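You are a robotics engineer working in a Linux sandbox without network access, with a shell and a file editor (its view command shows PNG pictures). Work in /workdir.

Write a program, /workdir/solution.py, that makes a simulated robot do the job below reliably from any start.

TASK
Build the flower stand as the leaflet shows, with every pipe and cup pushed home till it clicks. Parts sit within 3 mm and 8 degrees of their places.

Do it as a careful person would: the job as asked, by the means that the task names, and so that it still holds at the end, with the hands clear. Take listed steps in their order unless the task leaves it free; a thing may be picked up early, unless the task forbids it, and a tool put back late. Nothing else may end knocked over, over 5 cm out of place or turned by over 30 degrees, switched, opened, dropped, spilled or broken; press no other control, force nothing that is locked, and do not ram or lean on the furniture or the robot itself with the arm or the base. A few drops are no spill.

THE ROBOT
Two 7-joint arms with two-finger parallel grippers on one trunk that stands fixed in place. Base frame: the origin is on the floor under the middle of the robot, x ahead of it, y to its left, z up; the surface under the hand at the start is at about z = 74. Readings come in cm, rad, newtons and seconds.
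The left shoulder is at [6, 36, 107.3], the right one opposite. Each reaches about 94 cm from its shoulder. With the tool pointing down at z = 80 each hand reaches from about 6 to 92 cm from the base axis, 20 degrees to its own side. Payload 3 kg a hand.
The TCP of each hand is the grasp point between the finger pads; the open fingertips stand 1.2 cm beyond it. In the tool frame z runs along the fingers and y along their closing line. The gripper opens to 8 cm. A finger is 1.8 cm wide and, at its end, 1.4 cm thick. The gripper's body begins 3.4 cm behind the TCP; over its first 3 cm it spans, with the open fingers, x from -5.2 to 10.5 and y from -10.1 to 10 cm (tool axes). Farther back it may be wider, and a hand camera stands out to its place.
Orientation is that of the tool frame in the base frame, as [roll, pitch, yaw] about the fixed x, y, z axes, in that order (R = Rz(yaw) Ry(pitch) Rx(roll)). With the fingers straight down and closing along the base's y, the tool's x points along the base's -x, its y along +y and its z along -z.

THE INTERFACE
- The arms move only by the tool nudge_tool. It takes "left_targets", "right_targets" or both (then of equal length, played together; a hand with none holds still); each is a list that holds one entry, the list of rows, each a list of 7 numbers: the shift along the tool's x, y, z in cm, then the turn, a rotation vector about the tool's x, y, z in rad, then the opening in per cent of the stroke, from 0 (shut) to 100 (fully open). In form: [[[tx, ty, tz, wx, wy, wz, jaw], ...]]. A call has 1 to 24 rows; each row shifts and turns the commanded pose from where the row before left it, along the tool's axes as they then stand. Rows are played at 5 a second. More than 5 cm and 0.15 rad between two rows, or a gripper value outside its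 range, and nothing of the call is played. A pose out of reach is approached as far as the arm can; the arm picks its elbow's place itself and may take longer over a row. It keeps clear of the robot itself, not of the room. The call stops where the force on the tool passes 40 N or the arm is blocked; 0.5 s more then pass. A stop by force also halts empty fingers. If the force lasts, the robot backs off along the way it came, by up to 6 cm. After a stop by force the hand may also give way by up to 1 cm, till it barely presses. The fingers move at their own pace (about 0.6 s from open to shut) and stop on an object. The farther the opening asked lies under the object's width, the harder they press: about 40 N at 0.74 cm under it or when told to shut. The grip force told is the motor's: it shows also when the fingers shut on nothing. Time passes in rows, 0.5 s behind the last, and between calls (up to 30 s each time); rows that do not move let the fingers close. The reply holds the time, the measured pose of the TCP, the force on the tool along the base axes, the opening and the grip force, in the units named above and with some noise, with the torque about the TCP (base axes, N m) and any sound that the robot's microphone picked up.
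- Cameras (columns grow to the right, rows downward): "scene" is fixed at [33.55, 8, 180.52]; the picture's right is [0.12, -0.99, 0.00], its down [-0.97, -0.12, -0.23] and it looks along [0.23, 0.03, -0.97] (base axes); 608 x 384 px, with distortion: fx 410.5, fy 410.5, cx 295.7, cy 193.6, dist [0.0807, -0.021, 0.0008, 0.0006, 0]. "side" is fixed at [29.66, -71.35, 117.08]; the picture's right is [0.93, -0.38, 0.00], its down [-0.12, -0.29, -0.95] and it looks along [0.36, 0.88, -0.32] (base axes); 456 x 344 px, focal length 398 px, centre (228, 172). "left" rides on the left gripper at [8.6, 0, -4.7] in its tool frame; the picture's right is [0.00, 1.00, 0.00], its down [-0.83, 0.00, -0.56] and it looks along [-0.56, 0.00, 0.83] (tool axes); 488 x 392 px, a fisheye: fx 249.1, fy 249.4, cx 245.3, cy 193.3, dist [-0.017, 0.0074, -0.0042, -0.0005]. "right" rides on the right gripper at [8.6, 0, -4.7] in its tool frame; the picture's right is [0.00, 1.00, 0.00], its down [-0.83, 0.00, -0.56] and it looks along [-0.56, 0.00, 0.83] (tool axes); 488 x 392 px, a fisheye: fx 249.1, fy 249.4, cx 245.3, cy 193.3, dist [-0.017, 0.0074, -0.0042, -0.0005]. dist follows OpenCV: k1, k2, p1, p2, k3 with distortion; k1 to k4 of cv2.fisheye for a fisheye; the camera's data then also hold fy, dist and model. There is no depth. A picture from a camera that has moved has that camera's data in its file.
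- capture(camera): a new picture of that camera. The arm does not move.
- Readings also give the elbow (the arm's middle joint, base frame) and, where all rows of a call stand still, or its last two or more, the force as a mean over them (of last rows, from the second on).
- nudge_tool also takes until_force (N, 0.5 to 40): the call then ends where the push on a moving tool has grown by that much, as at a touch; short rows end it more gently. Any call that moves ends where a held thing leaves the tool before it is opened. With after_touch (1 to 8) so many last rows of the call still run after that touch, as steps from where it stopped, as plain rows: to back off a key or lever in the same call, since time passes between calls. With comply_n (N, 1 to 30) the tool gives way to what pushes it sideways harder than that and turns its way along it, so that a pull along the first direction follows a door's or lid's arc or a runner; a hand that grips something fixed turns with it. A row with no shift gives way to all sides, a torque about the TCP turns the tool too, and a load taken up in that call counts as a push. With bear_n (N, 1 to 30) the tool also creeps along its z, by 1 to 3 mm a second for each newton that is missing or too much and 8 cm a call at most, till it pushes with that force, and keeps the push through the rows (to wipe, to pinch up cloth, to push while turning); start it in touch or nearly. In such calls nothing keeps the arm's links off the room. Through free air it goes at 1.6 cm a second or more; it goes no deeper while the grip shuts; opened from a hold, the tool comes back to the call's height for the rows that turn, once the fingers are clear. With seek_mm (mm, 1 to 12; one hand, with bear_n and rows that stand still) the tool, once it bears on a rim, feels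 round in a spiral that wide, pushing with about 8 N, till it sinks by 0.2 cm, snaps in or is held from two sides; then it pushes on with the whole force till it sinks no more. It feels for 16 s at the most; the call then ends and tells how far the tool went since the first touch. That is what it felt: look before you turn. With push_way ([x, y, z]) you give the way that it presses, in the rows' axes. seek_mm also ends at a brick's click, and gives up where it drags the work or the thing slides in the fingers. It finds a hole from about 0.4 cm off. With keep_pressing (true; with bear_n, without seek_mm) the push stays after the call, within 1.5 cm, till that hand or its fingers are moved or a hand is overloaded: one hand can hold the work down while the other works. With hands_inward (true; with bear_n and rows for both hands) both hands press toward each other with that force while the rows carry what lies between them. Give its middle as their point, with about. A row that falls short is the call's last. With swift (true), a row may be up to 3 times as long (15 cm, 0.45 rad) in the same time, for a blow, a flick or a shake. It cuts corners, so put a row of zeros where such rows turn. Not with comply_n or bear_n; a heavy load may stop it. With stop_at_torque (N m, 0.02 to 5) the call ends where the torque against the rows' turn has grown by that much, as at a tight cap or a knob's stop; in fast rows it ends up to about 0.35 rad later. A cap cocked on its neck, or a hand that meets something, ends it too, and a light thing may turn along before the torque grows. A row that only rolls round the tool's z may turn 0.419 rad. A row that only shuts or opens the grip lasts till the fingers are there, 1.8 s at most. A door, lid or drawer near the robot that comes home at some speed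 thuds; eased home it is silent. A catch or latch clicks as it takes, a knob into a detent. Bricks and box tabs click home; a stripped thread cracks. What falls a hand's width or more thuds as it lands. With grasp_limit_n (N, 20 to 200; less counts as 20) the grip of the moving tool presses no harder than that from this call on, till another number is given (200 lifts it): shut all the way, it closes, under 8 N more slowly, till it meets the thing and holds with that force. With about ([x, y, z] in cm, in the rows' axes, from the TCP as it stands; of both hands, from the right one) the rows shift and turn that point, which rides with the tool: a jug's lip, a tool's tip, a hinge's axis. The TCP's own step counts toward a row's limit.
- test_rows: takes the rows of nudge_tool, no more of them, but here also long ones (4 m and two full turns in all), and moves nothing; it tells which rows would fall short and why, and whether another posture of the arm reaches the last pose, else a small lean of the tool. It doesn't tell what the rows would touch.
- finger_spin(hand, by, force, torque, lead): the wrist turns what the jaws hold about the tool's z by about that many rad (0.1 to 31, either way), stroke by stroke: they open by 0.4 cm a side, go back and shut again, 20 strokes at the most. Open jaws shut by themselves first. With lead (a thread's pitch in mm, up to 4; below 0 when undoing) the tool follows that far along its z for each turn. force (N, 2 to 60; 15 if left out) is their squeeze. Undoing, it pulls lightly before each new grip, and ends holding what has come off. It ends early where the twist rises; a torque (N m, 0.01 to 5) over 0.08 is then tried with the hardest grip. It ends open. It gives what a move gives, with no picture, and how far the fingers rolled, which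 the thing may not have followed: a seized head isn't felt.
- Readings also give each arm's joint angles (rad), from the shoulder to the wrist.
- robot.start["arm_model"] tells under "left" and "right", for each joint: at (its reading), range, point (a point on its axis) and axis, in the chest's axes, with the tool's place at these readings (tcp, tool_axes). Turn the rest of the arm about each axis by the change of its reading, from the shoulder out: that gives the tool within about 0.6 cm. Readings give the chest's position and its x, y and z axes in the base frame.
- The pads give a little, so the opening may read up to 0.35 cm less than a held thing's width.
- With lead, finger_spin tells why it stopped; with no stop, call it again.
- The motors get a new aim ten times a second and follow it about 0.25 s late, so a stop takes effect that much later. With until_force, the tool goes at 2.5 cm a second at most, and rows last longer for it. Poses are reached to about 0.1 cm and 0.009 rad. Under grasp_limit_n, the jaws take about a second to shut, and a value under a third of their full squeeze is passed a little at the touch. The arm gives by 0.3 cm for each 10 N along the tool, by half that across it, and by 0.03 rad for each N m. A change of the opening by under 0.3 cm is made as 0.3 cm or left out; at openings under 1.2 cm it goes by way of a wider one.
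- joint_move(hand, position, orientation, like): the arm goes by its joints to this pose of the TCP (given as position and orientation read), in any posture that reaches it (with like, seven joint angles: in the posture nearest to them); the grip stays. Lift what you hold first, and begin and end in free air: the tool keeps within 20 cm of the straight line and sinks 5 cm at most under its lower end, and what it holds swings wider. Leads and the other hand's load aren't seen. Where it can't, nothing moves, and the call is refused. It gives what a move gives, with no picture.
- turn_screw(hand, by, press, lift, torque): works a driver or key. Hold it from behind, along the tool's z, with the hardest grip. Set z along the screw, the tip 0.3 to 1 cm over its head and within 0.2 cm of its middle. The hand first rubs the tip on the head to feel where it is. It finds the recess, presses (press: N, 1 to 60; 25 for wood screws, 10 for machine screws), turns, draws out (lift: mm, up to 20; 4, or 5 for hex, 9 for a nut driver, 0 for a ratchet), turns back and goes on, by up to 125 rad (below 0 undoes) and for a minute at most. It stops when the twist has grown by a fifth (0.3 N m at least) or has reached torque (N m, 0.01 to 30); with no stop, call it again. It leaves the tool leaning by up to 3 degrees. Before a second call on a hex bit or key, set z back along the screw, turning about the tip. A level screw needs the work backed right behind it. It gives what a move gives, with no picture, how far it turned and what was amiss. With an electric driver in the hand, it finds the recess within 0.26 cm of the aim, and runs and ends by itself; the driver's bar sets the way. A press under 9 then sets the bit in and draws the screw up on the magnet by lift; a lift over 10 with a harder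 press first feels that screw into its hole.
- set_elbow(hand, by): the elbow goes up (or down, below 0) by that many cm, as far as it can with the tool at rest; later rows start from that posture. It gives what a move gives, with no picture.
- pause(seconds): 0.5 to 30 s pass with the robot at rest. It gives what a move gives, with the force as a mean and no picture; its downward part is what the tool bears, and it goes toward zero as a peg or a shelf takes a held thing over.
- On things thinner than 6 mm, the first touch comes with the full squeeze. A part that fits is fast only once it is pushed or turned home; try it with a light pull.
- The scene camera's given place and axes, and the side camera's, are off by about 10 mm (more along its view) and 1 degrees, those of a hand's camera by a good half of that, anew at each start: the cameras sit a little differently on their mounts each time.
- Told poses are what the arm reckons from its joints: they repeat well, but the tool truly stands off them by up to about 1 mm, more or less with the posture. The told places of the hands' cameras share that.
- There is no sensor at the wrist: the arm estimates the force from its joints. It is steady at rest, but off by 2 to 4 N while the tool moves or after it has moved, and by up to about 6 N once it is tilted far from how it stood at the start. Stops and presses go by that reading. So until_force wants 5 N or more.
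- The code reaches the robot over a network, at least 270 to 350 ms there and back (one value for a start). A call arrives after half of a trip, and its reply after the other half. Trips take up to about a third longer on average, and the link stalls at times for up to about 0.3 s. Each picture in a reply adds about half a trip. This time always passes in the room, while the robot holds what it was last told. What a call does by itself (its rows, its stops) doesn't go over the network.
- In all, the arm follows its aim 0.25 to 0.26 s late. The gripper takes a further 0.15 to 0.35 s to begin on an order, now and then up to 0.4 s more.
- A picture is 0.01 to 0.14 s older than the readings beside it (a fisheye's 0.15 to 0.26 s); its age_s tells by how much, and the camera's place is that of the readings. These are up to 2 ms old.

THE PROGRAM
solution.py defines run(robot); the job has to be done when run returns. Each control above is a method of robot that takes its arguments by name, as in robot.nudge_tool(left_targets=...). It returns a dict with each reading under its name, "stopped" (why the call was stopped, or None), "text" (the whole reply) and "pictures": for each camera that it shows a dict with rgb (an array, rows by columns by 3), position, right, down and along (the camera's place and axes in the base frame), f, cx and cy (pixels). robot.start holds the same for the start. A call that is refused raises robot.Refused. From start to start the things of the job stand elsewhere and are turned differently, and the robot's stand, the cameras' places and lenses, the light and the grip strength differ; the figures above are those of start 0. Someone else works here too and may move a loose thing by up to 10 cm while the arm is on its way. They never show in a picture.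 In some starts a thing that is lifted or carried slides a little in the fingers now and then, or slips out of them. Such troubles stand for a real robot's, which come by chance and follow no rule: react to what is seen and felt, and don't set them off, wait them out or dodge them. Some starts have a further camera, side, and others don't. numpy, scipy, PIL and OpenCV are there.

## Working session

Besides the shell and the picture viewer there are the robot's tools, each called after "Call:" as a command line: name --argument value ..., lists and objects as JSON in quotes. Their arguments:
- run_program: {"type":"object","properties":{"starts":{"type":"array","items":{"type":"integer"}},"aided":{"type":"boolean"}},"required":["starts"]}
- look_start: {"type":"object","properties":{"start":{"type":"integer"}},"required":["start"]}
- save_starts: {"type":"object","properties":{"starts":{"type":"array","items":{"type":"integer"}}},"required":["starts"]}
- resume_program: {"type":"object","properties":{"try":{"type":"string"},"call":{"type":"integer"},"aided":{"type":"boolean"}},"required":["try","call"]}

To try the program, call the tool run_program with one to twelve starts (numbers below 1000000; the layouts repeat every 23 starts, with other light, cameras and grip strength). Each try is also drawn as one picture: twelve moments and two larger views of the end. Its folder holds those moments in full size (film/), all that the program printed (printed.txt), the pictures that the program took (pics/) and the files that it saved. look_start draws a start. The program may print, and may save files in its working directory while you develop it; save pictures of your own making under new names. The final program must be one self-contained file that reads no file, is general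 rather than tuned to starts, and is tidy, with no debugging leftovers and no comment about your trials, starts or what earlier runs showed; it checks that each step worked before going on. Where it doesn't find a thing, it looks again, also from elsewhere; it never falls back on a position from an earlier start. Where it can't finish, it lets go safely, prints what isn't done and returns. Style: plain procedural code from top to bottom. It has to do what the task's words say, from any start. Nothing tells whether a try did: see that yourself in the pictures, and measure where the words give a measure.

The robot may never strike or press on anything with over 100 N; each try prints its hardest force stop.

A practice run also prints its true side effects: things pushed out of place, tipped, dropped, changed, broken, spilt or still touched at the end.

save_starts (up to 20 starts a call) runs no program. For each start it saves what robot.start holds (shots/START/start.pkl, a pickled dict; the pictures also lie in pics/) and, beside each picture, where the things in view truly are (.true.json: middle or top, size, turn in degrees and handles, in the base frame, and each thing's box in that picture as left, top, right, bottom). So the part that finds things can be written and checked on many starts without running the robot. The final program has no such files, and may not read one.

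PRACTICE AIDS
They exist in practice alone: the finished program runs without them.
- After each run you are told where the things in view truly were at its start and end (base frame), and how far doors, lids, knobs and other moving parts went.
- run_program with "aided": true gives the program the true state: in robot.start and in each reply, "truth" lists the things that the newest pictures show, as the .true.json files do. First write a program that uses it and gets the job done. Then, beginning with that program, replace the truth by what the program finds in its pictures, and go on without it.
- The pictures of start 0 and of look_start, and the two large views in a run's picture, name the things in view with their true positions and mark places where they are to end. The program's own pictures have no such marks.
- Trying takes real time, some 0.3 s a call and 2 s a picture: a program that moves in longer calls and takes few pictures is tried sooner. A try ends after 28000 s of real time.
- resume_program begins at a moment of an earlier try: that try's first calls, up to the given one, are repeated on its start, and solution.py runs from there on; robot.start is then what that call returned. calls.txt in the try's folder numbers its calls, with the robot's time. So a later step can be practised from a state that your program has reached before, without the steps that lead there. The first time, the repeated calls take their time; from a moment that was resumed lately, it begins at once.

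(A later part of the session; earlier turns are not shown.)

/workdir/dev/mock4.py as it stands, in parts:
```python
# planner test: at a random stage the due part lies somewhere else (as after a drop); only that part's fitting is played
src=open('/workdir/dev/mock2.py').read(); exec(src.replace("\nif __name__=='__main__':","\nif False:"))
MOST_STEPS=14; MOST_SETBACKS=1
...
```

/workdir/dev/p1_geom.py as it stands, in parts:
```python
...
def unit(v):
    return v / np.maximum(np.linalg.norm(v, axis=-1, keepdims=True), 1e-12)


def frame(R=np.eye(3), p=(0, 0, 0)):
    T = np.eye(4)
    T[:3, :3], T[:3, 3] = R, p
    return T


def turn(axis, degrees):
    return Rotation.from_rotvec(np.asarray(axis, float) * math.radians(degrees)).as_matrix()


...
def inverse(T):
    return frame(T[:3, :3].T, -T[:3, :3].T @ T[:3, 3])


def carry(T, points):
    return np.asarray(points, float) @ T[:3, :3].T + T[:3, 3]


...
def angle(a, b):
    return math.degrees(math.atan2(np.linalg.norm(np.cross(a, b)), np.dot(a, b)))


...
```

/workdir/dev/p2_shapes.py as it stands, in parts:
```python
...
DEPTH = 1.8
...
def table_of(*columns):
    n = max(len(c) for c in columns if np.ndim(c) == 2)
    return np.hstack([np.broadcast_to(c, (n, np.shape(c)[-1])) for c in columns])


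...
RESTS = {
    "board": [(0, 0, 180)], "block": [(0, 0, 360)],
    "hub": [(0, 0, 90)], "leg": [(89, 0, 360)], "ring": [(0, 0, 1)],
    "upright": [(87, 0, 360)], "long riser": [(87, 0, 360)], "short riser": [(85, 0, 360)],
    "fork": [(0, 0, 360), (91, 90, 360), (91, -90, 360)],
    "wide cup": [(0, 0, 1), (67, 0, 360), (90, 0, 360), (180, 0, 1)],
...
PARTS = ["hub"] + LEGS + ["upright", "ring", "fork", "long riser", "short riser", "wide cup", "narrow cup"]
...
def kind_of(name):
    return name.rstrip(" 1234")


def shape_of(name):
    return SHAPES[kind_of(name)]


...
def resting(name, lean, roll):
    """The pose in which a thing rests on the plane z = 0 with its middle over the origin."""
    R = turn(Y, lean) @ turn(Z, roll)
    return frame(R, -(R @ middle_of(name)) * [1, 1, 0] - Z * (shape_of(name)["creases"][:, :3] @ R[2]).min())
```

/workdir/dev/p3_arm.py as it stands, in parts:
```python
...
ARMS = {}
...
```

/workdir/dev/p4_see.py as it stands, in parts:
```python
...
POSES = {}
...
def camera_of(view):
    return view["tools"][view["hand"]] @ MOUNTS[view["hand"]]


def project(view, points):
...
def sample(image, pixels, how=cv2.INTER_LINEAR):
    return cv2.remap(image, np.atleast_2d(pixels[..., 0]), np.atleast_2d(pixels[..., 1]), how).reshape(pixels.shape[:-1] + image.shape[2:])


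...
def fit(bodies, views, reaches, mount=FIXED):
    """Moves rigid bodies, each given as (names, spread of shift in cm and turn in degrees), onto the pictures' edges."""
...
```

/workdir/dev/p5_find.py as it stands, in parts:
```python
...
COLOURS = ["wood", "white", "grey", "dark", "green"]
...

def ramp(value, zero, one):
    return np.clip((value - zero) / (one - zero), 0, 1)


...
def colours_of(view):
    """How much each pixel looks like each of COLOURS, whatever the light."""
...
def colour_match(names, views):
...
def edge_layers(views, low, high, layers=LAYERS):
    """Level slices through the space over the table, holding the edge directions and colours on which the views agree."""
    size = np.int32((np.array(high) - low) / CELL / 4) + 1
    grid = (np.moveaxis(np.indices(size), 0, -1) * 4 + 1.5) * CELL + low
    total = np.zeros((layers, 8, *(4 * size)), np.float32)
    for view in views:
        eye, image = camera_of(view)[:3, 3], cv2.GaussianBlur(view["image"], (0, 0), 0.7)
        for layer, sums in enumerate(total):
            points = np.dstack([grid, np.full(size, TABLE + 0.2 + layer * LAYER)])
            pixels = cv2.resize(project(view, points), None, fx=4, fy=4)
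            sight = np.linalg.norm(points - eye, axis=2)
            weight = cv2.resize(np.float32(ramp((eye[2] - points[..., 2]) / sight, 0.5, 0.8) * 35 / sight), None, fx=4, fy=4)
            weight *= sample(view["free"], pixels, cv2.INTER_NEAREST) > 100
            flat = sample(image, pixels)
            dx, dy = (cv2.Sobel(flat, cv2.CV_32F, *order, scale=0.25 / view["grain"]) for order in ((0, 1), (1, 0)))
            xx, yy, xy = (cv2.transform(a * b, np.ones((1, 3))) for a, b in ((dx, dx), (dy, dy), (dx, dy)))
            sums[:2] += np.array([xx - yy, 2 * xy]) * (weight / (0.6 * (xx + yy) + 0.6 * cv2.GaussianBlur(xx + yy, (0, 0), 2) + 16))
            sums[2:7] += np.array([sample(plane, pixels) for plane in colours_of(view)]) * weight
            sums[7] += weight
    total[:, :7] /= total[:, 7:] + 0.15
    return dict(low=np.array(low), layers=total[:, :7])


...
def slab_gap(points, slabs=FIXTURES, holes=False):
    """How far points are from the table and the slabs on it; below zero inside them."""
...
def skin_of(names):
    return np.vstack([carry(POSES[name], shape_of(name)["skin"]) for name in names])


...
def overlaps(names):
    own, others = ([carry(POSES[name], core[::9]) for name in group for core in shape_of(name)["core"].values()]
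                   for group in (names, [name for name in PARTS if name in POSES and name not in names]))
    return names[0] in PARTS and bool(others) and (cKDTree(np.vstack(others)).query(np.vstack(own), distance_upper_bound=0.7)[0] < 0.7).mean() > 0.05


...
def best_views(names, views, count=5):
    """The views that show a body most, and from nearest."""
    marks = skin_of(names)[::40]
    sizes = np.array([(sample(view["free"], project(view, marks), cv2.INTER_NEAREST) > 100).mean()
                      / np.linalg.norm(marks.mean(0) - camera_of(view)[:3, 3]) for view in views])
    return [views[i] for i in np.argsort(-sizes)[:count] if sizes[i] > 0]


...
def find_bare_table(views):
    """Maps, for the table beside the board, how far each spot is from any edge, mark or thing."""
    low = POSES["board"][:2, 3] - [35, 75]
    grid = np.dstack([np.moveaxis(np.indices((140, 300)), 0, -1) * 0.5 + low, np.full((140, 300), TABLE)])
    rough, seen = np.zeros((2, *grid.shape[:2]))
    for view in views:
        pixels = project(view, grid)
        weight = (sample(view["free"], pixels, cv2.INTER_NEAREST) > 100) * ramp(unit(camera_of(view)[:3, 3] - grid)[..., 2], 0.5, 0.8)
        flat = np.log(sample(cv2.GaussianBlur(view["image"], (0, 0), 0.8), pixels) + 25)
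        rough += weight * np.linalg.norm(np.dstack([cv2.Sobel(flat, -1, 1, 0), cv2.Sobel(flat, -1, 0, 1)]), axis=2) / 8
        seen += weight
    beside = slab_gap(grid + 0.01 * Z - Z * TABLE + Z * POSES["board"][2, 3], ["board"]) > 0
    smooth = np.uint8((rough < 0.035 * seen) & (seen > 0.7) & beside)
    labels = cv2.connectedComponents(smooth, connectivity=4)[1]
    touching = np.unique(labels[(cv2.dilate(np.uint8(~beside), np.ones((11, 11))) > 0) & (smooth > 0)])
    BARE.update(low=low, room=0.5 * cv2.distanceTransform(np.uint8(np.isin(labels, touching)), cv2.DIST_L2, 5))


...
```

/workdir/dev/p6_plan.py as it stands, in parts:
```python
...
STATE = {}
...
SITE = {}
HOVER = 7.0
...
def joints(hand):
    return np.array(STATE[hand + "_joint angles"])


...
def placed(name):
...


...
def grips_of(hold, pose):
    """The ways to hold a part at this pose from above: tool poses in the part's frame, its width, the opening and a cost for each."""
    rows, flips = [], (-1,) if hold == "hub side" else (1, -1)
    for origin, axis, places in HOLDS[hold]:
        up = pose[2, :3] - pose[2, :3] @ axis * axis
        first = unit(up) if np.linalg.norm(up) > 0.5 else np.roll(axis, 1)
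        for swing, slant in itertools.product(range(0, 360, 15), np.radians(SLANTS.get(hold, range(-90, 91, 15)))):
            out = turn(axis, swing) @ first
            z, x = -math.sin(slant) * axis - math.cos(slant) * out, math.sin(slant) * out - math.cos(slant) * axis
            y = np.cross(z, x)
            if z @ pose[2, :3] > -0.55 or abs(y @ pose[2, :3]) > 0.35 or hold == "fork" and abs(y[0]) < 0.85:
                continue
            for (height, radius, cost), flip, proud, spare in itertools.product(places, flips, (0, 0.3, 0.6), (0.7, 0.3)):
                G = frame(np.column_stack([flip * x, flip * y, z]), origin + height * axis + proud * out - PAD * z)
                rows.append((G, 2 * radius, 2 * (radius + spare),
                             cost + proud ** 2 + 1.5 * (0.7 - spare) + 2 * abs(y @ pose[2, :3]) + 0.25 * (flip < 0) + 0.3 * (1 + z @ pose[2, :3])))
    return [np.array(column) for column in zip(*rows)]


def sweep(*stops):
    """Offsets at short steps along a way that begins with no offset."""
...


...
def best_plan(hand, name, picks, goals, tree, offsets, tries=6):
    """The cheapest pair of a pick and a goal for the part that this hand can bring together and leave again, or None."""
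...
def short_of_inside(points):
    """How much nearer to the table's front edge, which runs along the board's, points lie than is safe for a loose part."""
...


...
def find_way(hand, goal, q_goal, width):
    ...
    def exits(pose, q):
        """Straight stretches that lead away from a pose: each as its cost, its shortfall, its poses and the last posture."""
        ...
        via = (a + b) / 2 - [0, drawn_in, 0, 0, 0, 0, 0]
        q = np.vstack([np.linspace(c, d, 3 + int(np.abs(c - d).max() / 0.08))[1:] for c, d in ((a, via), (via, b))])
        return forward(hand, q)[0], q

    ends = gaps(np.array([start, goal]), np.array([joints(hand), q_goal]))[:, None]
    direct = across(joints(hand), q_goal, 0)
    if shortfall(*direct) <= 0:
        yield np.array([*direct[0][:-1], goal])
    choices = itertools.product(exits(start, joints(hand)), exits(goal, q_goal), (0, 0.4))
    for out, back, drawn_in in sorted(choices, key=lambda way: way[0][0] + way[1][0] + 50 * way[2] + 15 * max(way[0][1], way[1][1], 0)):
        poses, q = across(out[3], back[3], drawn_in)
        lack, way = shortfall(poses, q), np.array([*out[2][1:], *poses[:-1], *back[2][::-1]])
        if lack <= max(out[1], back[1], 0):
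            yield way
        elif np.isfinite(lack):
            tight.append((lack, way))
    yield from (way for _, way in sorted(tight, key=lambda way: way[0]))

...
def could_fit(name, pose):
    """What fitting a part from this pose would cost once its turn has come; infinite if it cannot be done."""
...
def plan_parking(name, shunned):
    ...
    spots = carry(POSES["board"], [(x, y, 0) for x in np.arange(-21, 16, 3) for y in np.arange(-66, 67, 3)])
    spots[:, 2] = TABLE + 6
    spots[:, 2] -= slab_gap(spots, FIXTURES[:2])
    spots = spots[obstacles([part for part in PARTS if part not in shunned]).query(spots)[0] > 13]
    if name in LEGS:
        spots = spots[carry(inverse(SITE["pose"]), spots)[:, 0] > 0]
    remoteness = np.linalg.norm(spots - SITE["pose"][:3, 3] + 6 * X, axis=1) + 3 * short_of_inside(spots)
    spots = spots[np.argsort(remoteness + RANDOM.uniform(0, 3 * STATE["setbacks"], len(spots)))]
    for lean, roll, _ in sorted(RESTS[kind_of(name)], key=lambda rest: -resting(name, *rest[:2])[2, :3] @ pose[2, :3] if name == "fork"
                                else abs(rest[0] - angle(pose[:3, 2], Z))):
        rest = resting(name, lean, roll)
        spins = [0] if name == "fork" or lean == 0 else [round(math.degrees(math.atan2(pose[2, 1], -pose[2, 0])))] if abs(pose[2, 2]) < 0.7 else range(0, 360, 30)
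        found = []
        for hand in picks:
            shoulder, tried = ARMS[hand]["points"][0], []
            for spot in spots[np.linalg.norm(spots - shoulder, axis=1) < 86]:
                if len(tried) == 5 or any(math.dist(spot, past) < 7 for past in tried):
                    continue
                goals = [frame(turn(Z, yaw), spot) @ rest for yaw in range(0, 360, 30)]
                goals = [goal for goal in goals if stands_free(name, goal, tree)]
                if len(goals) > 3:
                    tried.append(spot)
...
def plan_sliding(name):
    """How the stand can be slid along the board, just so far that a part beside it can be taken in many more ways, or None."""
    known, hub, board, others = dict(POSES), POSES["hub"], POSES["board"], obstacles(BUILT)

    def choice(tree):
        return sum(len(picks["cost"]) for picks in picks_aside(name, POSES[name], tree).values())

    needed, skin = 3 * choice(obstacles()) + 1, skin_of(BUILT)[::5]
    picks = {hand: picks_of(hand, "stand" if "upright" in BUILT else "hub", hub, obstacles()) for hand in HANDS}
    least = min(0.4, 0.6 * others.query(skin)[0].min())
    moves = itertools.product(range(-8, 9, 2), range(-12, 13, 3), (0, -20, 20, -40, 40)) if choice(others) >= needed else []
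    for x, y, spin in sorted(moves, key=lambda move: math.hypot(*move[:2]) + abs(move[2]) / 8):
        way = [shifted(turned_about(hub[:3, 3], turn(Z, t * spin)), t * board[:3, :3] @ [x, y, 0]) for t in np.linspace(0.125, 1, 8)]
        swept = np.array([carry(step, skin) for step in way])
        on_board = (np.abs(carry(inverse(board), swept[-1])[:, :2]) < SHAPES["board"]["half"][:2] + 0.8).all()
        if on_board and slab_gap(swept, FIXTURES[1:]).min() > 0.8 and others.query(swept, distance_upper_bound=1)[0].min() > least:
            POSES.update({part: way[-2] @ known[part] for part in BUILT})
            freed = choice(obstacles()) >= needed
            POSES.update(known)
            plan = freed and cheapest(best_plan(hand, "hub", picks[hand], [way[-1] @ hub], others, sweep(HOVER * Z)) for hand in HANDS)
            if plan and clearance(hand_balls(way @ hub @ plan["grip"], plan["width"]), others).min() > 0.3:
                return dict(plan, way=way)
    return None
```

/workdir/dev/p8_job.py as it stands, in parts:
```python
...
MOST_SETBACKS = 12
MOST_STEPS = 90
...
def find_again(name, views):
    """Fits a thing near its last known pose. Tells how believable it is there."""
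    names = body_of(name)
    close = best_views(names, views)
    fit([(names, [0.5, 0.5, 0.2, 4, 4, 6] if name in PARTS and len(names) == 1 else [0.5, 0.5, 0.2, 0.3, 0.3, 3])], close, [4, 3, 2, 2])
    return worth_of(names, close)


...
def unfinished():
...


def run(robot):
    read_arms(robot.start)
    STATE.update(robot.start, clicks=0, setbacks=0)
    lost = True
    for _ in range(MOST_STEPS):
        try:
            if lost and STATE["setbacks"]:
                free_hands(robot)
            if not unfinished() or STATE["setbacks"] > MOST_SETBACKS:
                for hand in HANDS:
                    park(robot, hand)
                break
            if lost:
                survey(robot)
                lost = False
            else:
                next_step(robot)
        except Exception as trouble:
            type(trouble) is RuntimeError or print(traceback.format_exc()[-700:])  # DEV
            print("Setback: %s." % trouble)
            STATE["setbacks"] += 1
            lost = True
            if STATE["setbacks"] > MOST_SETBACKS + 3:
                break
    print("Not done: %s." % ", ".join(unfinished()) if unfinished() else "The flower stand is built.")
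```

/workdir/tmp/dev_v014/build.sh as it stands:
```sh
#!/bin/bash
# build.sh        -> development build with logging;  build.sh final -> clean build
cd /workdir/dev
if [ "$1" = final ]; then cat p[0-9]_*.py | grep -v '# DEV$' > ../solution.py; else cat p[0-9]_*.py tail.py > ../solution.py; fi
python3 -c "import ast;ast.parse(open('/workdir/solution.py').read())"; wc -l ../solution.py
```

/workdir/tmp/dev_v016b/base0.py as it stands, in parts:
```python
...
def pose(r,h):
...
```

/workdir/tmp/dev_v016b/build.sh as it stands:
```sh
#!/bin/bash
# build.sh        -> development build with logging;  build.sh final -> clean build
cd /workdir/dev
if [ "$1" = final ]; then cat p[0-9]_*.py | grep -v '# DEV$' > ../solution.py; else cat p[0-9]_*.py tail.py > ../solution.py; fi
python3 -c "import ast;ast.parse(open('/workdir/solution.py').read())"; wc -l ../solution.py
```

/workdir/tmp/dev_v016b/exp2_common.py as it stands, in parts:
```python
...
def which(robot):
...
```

```bash
cd /workdir; python3 - <<'EOF'
def sub(p,*pairs):
    p='/workdir/dev/'+p; s=open(p).read()
    for a,b in pairs:
        assert s.count(a)==1,(a,s.count(a))
        s=s.replace(a,b)
    open(p,'w').write(s)
sub('p8_job.py',('''def run(robot):
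''','''def run(robot):
    """Builds step by step. After a setback it frees the hands and surveys the table anew; it always ends with the hands clear."""
'''),('    for _ in range(MOST_STEPS):','    for step in itertools.count():'),
('if not unfinished() or STATE["setbacks"] > MOST_SETBACKS:','if not unfinished() or STATE["setbacks"] > MOST_SETBACKS or step > MOST_STEPS:'))
sub('p6_plan.py',('''    for lean, roll, _ in sorted(RESTS[kind_of(name)], key=lambda rest: -resting(name, *rest[:2])[2, :3] @ pose[2, :3] if name == "fork"
                                else abs(rest[0] - angle(pose[:3, 2], Z))):
        rest = resting(name, lean, roll)
        spins = [0] if name == "fork" or lean == 0 else [round(math.degrees(math.atan2(pose[2, 1], -pose[2, 0])))] if abs(pose[2, 2]) < 0.7 else range(0, 360, 30)
        found = []
''','''    rests = [resting(name, lean, roll) for lean, roll, _ in RESTS[kind_of(name)] if lean < 180]
    for rest in sorted(rests, key=lambda rest: -rest[2, :3] @ pose[2, :3] if name == "fork" else abs(angle(rest[:3, 2], Z) - angle(pose[:3, 2], Z))):
        spins = [math.degrees(math.atan2(pose[2, 1], -pose[2, 0]))] if abs(pose[2, 2]) < 0.7 else range(0, 360, 30)
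        if name == "fork" or rest[2, 2] > 0.99:
            spins = [0]
        found = []
'''))
EOF
dev/build.sh final; awk 'length>135 {print FILENAME": "$0}' dev/p*.py | grep -v '# DEV$'
```

```text
1934 ../solution.py
dev/p2_shapes.py: # How each thing can rest on a level surface: its lean from upright and its roll about its own axis, and the turn that brings it onto itself.
dev/p4_see.py: SLID = [frame(turn(Y, pitch), (x, 0, z)) for pitch in (0, 12, -12, 25, -25) for x, z in ((0, 0), (0.7, 0), (-0.7, 0), (0, 0.7), (0, -0.7))][1:]
dev/p4_see.py:     return cv2.remap(image, np.atleast_2d(pixels[..., 0]), np.atleast_2d(pixels[..., 1]), how).reshape(pixels.shape[:-1] + image.shape[2:])
dev/p4_see.py:     """Fits a body close to where it is believed to be; a freer fit, from there or from nearby poses, has to suit the pictures better."""
dev/p5_find.py:             votes += list(sample(colours_of(view)[COLOURS.index(colour)], pixels)[sample(view["free"], pixels, cv2.INTER_NEAREST) > 100])
dev/p5_find.py:     """The poses, best first, at which a body in one resting pose matches the slices, on floors given by their heights over the table."""
dev/p5_find.py:     return names[0] in PARTS and bool(others) and (cKDTree(np.vstack(others)).query(np.vstack(own), distance_upper_bound=0.7)[0] < 0.7).mean() > 0.05
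dev/p5_find.py:     lies = ramp(min(gap, slab_gap(skin_of(names), ["leaflet"]).min()), -1.0, -0.4) * (0.6 + 0.4 * ramp(gap, 1.3, 0.5)) * (not overlaps(names))
dev/p5_find.py:     return share * (0.5 + 0.5 * colour_match(names, views)) * ramp(length / (whole + 1), 0.1, 0.6) * ramp(length, 20, 320) ** 0.5 * lies * 0.8 ** doubts
dev/p5_find.py:         fit([(names, [1, 1, 0.4, 8, 8, 15] if single else [1, 1, 0.2, 0.2, 0.2, 5])], close, [5, 4, 3, 3, 2, 2, 2, 2] if single else [8, 6, 5, 4, 3, 2])
dev/p5_find.py:         places = [pose for i, (_, pose) in enumerate(found) if all(np.linalg.norm(carry(pose - past, middle_of(name))) > 2.5 for _, past in found[:i])]
dev/p5_find.py:         + [([name], [1, 1, 1, 0.1, 0.1, 3] if name in FIXTURES else [1, 1, 1, 8, 8, 8]) for name in names], views, reaches, [1, 1, 1, 1.5, 1.5, 1.5])
dev/p5_find.py:         pairs = [(m.queryIdx, m.trainIdx) for m, rival in cv2.BFMatcher().knnMatch(looks_a, looks_b, 2) if m.distance < 0.75 * rival.distance]
dev/p6_plan.py:     points = [np.zeros((1, 3))] + [carry(placed(name), shape_of(name)["skin"]) for name in PARTS if name in POSES and name not in without]
dev/p6_plan.py:                              cost + proud ** 2 + 1.5 * (0.7 - spare) + 2 * abs(y @ pose[2, :3]) + 0.25 * (flip < 0) + 0.3 * (1 + z @ pose[2, :3])))
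dev/p6_plan.py:     marks = np.round(table_of(poses[order, :3].reshape(-1, 12), picks["opening"][which[order], None]), 2) @ np.sqrt(np.arange(2, 15) * math.pi)
dev/p6_plan.py:     """Tool poses along clear ways to the goal, the best first: straight out, across with the joints turning evenly, and straight in."""
dev/p6_plan.py:         aside = [unit((towards - palm) * [1, 1, 0]) for towards in (ARMS[hand]["points"][0], 2 * palm - placed("hub")[:3, 3] if "hub" in POSES else palm)]
dev/p6_plan.py:     for out, back, drawn_in in sorted(choices, key=lambda way: way[0][0] + way[1][0] + 50 * way[2] + 15 * max(way[0][1], way[1][1], 0)):
dev/p6_plan.py:     "fork": ("upright", (0, 0, 7.5), DEPTH), "long riser": ("fork", (5.5, 0, 6.2), DEPTH), "short riser": ("fork", (-5.5, 0, 6.2), DEPTH),
dev/p6_plan.py:             picks["cost"] = picks["cost"] + np.where(central > 0.77, 2 * ramp(central, 0.88, 0.77) + 2 * ramp(grazing, 0.9, 0.98), np.inf)
dev/p6_plan.py:     for rest in sorted(rests, key=lambda rest: -rest[2, :3] @ pose[2, :3] if name == "fork" else abs(angle(rest[:3, 2], Z) - angle(pose[:3, 2], Z))):
dev/p6_plan.py:                         plan = best_plan(hand, name, picks[hand], [goal @ frame(turn(Z, spin)) for spin in spins], tree, sweep(HOVER * Z), 2)
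dev/p6_plan.py:                             plan["cost"] += (could_fit(name, goal) if name != "hub" else 0) + math.dist(spot, pose[:3, 3]) / 40 + short_of_inside(spot) / 5
dev/p6_plan.py:                 plans.append(dict(hand=hand, grip=inverse(pose) @ starts[total.argmin()], way=way, distance=distance, cost=total.min()))
dev/p8_job.py:     fit([(names, [0.5, 0.5, 0.2, 4, 4, 6] if name in PARTS and len(names) == 1 else [0.5, 0.5, 0.2, 0.3, 0.3, 3])], close, [4, 3, 2, 2])
dev/p8_job.py:     way = [frame(turn(Z, degrees * t) @ start[:3, :3], start[:3, 3] + t * (SITE["pose"] - start)[:3, 3] * [1, 1, 0]) for t in np.linspace(0, 1, 20)]
```

```bash
cd /workdir; python3 - <<'EOF'
def sub(p,*pairs):
    p='/workdir/dev/'+p; s=open(p).read()
    for a,b in pairs:
        assert s.count(a)==1,(a,s.count(a))
        s=s.replace(a,b)
    open(p,'w').write(s)
sub('p2_shapes.py',("# How each thing can rest on a level surface: its lean from upright and its roll about its own axis, and the turn that brings it onto itself.",
 "# How each thing can rest on a level surface: its lean from upright, its roll about its own axis,\n# and the turn that brings it onto itself."))
sub('p4_see.py',
("for pitch in (0, 12, -12, 25, -25) for x, z in","for pitch in (0, 12, -12, 25, -25)\n        for x, z in"),
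("    return cv2.remap(image, np.atleast_2d(pixels[..., 0]), np.atleast_2d(pixels[..., 1]), how).reshape(pixels.shape[:-1] + image.shape[2:])",
 "    values = cv2.remap(image, np.atleast_2d(pixels[..., 0]), np.atleast_2d(pixels[..., 1]), how)\n    return values.reshape(pixels.shape[:-1] + image.shape[2:])"),
("Fits a body close to where it is believed to be; a freer fit, from there or from nearby poses, has to suit the pictures better.",
 "Fits a body close to where it is believed to be; a freer fit, also from nearby poses, has to suit the pictures better."))
sub('p5_find.py',
('''            votes += list(sample(colours_of(view)[COLOURS.index(colour)], pixels)[sample(view["free"], pixels, cv2.INTER_NEAREST) > 100])''',
 '''            votes += list(sample(colours_of(view)[COLOURS.index(colour)], pixels)[in_sight(view, pixels)])'''),
('''def ramp(value, zero, one):''','''def in_sight(view, pixels):
    return sample(view["free"], pixels, cv2.INTER_NEAREST) > 100


def ramp(value, zero, one):'''),
('''weight *= sample(view["free"], pixels, cv2.INTER_NEAREST) > 100''','''weight *= in_sight(view, pixels)'''),
('''    sizes = np.array([(sample(view["free"], project(view, marks), cv2.INTER_NEAREST) > 100).mean()
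                      / np.linalg.norm(marks.mean(0) - camera_of(view)[:3, 3]) for view in views])''',
 '''    sizes = np.array([in_sight(view, project(view, marks)).mean() / math.dist(marks.mean(0), camera_of(view)[:3, 3]) for view in views])'''.replace(' for view in views])','\n                      for view in views])')),
('''weight = (sample(view["free"], pixels, cv2.INTER_NEAREST) > 100) * ramp''','''weight = in_sight(view, pixels) * ramp'''),
("matches the slices, on floors given by their heights over the table.","matches the slices, on floors at these heights over the table."),
('''    return names[0] in PARTS and bool(others) and (cKDTree(np.vstack(others)).query(np.vstack(own), distance_upper_bound=0.7)[0] < 0.7).mean() > 0.05''',
 '''    if names[0] not in PARTS or not others:
        return False
    return (cKDTree(np.vstack(others)).query(np.vstack(own), distance_upper_bound=0.7)[0] < 0.7).mean() > 0.05'''),
('''    lies = ramp(min(gap, slab_gap(skin_of(names), ["leaflet"]).min()), -1.0, -0.4) * (0.6 + 0.4 * ramp(gap, 1.3, 0.5)) * (not overlaps(names))''',
 '''    apart = ramp(min(gap, slab_gap(skin_of(names), ["leaflet"]).min()), -1.0, -0.4) * (not overlaps(names))
    shown = ramp(length / (whole + 1), 0.1, 0.6) * ramp(length, 20, 320) ** 0.5'''),
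('''    return share * (0.5 + 0.5 * colour_match(names, views)) * ramp(length / (whole + 1), 0.1, 0.6) * ramp(length, 20, 320) ** 0.5 * lies * 0.8 ** doubts''',
 '''    return share * (0.5 + 0.5 * colour_match(names, views)) * shown * apart * (0.6 + 0.4 * ramp(gap, 1.3, 0.5)) * 0.8 ** doubts'''),
('''        fit([(names, [1, 1, 0.4, 8, 8, 15] if single else [1, 1, 0.2, 0.2, 0.2, 5])], close, [5, 4, 3, 3, 2, 2, 2, 2] if single else [8, 6, 5, 4, 3, 2])''',
 '''        if single:
            fit([(names, [1, 1, 0.4, 8, 8, 15])], close, [5, 4, 3, 3, 2, 2, 2, 2])
        else:
            fit([(names, [1, 1, 0.2, 0.2, 0.2, 5])], close, [8, 6, 5, 4, 3, 2])'''),
('''for i, (_, pose) in enumerate(found) if all(np''','''for i, (_, pose) in enumerate(found)
                  if all(np'''),
('''for name in names], views, reaches, [1, 1, 1, 1.5''','''for name in names],
        views, reaches, [1, 1, 1, 1.5'''),
('''        pairs = [(m.queryIdx, m.trainIdx) for m, rival in cv2.BFMatcher().knnMatch(looks_a, looks_b, 2) if m.distance < 0.75 * rival.distance]''',
 '''        matches = cv2.BFMatcher().knnMatch(looks_a, looks_b, 2)
        pairs = [(match.queryIdx, match.trainIdx) for match, rival in matches if match.distance < 0.75 * rival.distance]'''))
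sub('p6_plan.py',
('''    points = [np.zeros((1, 3))] + [carry(placed(name), shape_of(name)["skin"]) for name in PARTS if name in POSES and name not in without]''',
 '''    points = [np.zeros((1, 3))]
    points += [carry(placed(name), shape_of(name)["skin"]) for name in PARTS if name in POSES and name not in without]'''),
('''                rows.append((G, 2 * radius, 2 * (radius + spare),
                             cost + proud ** 2 + 1.5 * (0.7 - spare) + 2 * abs(y @ pose[2, :3]) + 0.25 * (flip < 0) + 0.3 * (1 + z @ pose[2, :3])))''',
 '''                askew = 2 * abs(y @ pose[2, :3]) + 0.25 * (flip < 0) + 0.3 * (1 + z @ pose[2, :3])
                rows.append((G, 2 * radius, 2 * (radius + spare), cost + proud ** 2 + 1.5 * (0.7 - spare) + askew))'''),
('''    marks = np.round(table_of(poses[order, :3].reshape(-1, 12), picks["opening"][which[order], None]), 2) @ np.sqrt(np.arange(2, 15) * math.pi)
''','''    figures = np.round(table_of(poses[order, :3].reshape(-1, 12), picks["opening"][which[order], None]), 2)
    marks = figures @ np.sqrt(np.arange(2, 15) * math.pi)
'''),
("the best first: straight out, across with the joints turning evenly, and straight in.","best first: straight out, across with the joints turning evenly, straight in."),
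('''        aside = [unit((towards - palm) * [1, 1, 0]) for towards in (ARMS[hand]["points"][0], 2 * palm - placed("hub")[:3, 3] if "hub" in POSES else palm)]''',
 '''        off_stand = palm - placed("hub")[:3, 3] if "hub" in POSES else 0 * X
        aside = [unit(way * [1, 1, 0]) for way in (ARMS[hand]["points"][0] - palm, off_stand)]'''),
('''    choices = itertools.product(exits(start, joints(hand)), exits(goal, q_goal), (0, 0.4))
    for out, back, drawn_in in sorted(choices, key=lambda way: way[0][0] + way[1][0] + 50 * way[2] + 15 * max(way[0][1], way[1][1], 0)):''',
 '''    choices = sorted(itertools.product(exits(start, joints(hand)), exits(goal, q_goal), (0, 0.4)),
                     key=lambda way: way[0][0] + way[1][0] + 50 * way[2] + 15 * max(way[0][1], way[1][1], 0))
    for out, back, drawn_in in choices:'''),
('''"fork": ("upright", (0, 0, 7.5), DEPTH), "long riser"''','''"fork": ("upright", (0, 0, 7.5), DEPTH),
    "long riser"'''),
('''            picks["cost"] = picks["cost"] + np.where(central''','''            picks["cost"] += np.where(central'''),
('''    for rest in sorted(rests, key=lambda rest: -rest[2, :3] @ pose[2, :3] if name == "fork" else abs(angle(rest[:3, 2], Z) - angle(pose[:3, 2], Z))):''',
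 '''    rests.sort(key=lambda rest: angle(rest[2, :3], pose[2, :3]) if name == "fork" else abs(angle(rest[:3, 2], Z) - angle(pose[:3, 2], Z)))
    for rest in rests:'''.replace(' if name == "fork" else',' if name == "fork"\n               else')),
('''                        plan = best_plan(hand, name, picks[hand], [goal @ frame(turn(Z, spin)) for spin in spins], tree, sweep(HOVER * Z), 2)
                        if plan:
                            plan["cost"] += (could_fit(name, goal) if name != "hub" else 0) + math.dist(spot, pose[:3, 3]) / 40 + short_of_inside(spot) / 5
''','''                        spun = [goal @ frame(turn(Z, spin)) for spin in spins]
                        plan = best_plan(hand, name, picks[hand], spun, tree, sweep(HOVER * Z), 2)
                        if plan:
                            plan["cost"] += math.dist(spot, pose[:3, 3]) / 40 + short_of_inside(spot) / 5
                            plan["cost"] += could_fit(name, goal) if name != "hub" else 0
'''),
('''                plans.append(dict(hand=hand, grip=inverse(pose) @ starts[total.argmin()], way=way, distance=distance, cost=total.min()))''',
 '''                grip = inverse(pose) @ starts[total.argmin()]
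                plans.append(dict(hand=hand, grip=grip, way=way, distance=distance, cost=total.min()))'''))
sub('p8_job.py',
('''    close = best_views(names, views)
    fit([(names, [0.5, 0.5, 0.2, 4, 4, 6] if name in PARTS and len(names) == 1 else [0.5, 0.5, 0.2, 0.3, 0.3, 3])], close, [4, 3, 2, 2])''',
 '''    close, single = best_views(names, views), name in PARTS and len(names) == 1
    fit([(names, [0.5, 0.5, 0.2, 4, 4, 6] if single else [0.5, 0.5, 0.2, 0.3, 0.3, 3])], close, [4, 3, 2, 2])'''),
('''(SITE["pose"] - start)[:3, 3] * [1, 1, 0]) for t in''','''(SITE["pose"] - start)[:3, 3] * [1, 1, 0])
           for t in'''))
EOF
dev/build.sh final; python3 tmp/unused.py; dev/build.sh; export OMP_NUM_THREADS=1; (python3 dev/mock.py 2 9 13 > tmp/m1.txt 2>&1) & python3 dev/mock.py 11 22 > tmp/m2.txt 2>&1; python3 dev/mock4.py 1 >> tmp/m2.txt 2>&1; wait; grep -hv edge: tmp/m1.txt tmp/m2.txt | cut -c1-250
```

```text
1961 ../solution.py
unused top ['run']
table_of UNDEFINED {'columns'}
turned_shape UNDEFINED {'pieces'}
corners UNDEFINED {'sections'}
plan_sliding shadows {'move'}
lines 1962 >140 0 >120 90 max 135
no docstring: []
2040 ../solution.py
2 cpu 34 robot 700 calls 233 site [-4.  5.] 60 | lo.4.4 > up:5.6 > fo:5.9 > hu.0.4 > hu:0.9 le.0.8 up:1.9 ri.2.3 fo:3.0 fo.0.5 lo.1.8 sh:4.0 wi:0.4 na:3.6 > na:1.3 
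9 cpu 38 robot 651 calls 219 site [-2.  4.] 60 | ri:3.0 > hu.0.3 > hu:0.9 le.1.6 up:1.0 ri.1.6 fo:0.3 fo:0.5 lo:2.5 na:3.0 > [Pushing the short riser into the open.] shove [-0.  1.  0.] 1.8 3.9 sh.1.6 wi:0.4 na:1.1 
13 cpu 41 robot 705 calls 233 site [-4.  1.] 90 | wi:1.0 > up.3.3 > lo:3.9 > hu.0.3 > hu:0.9 le.0.7 up.0.8 ri.1.6 fo:5.7 > fo.1.6 fo.0.5 lo:2.1 sh:2.5 wi:0.3 na.1.6 
11 cpu 32 robot 704 calls 235 site [-4.  3.] 90 | up:3.8 > lo.4.2 > sh:2.3 > hu.0.3 > hu:0.9 le.0.6 up:2.6 ri.4.1 fo:6.3 > fo:3.5 fo.0.5 lo.1.8 sh:0.9 wi:0.6 na:2.6 
22 cpu 43 robot 674 calls 228 site [-4.  5.] 60 | wi:0.9 > ri:3.3 > hu.0.3 > hu:0.9 le.1.0 [Pushing the upright into the open.] shove [ 0. -1.  0.] 3.5 4.9 up:6.1 > up.1.0 ri:1.5 fo:3.2 fo.0.5 lo:1.0 sh:2.6 wi:0.4 na:0.5 
1 L10 ok narrow cup r=33 lean 180 at [ 57. -19.  79.] cpu 6 na:5.1 > na:1.2
```

```bash
cd /workdir; sed -i 's/key=lambda move: math.hypot(\*move\[:2\]) + abs(move\[2\]) \/ 8/key=lambda by: math.hypot(*by[:2]) + abs(by[2]) \/ 8/' dev/p6_plan.py; dev/build.sh; cp solution.py tmp/dev_v019.py
```

```text
2040 ../solution.py
```

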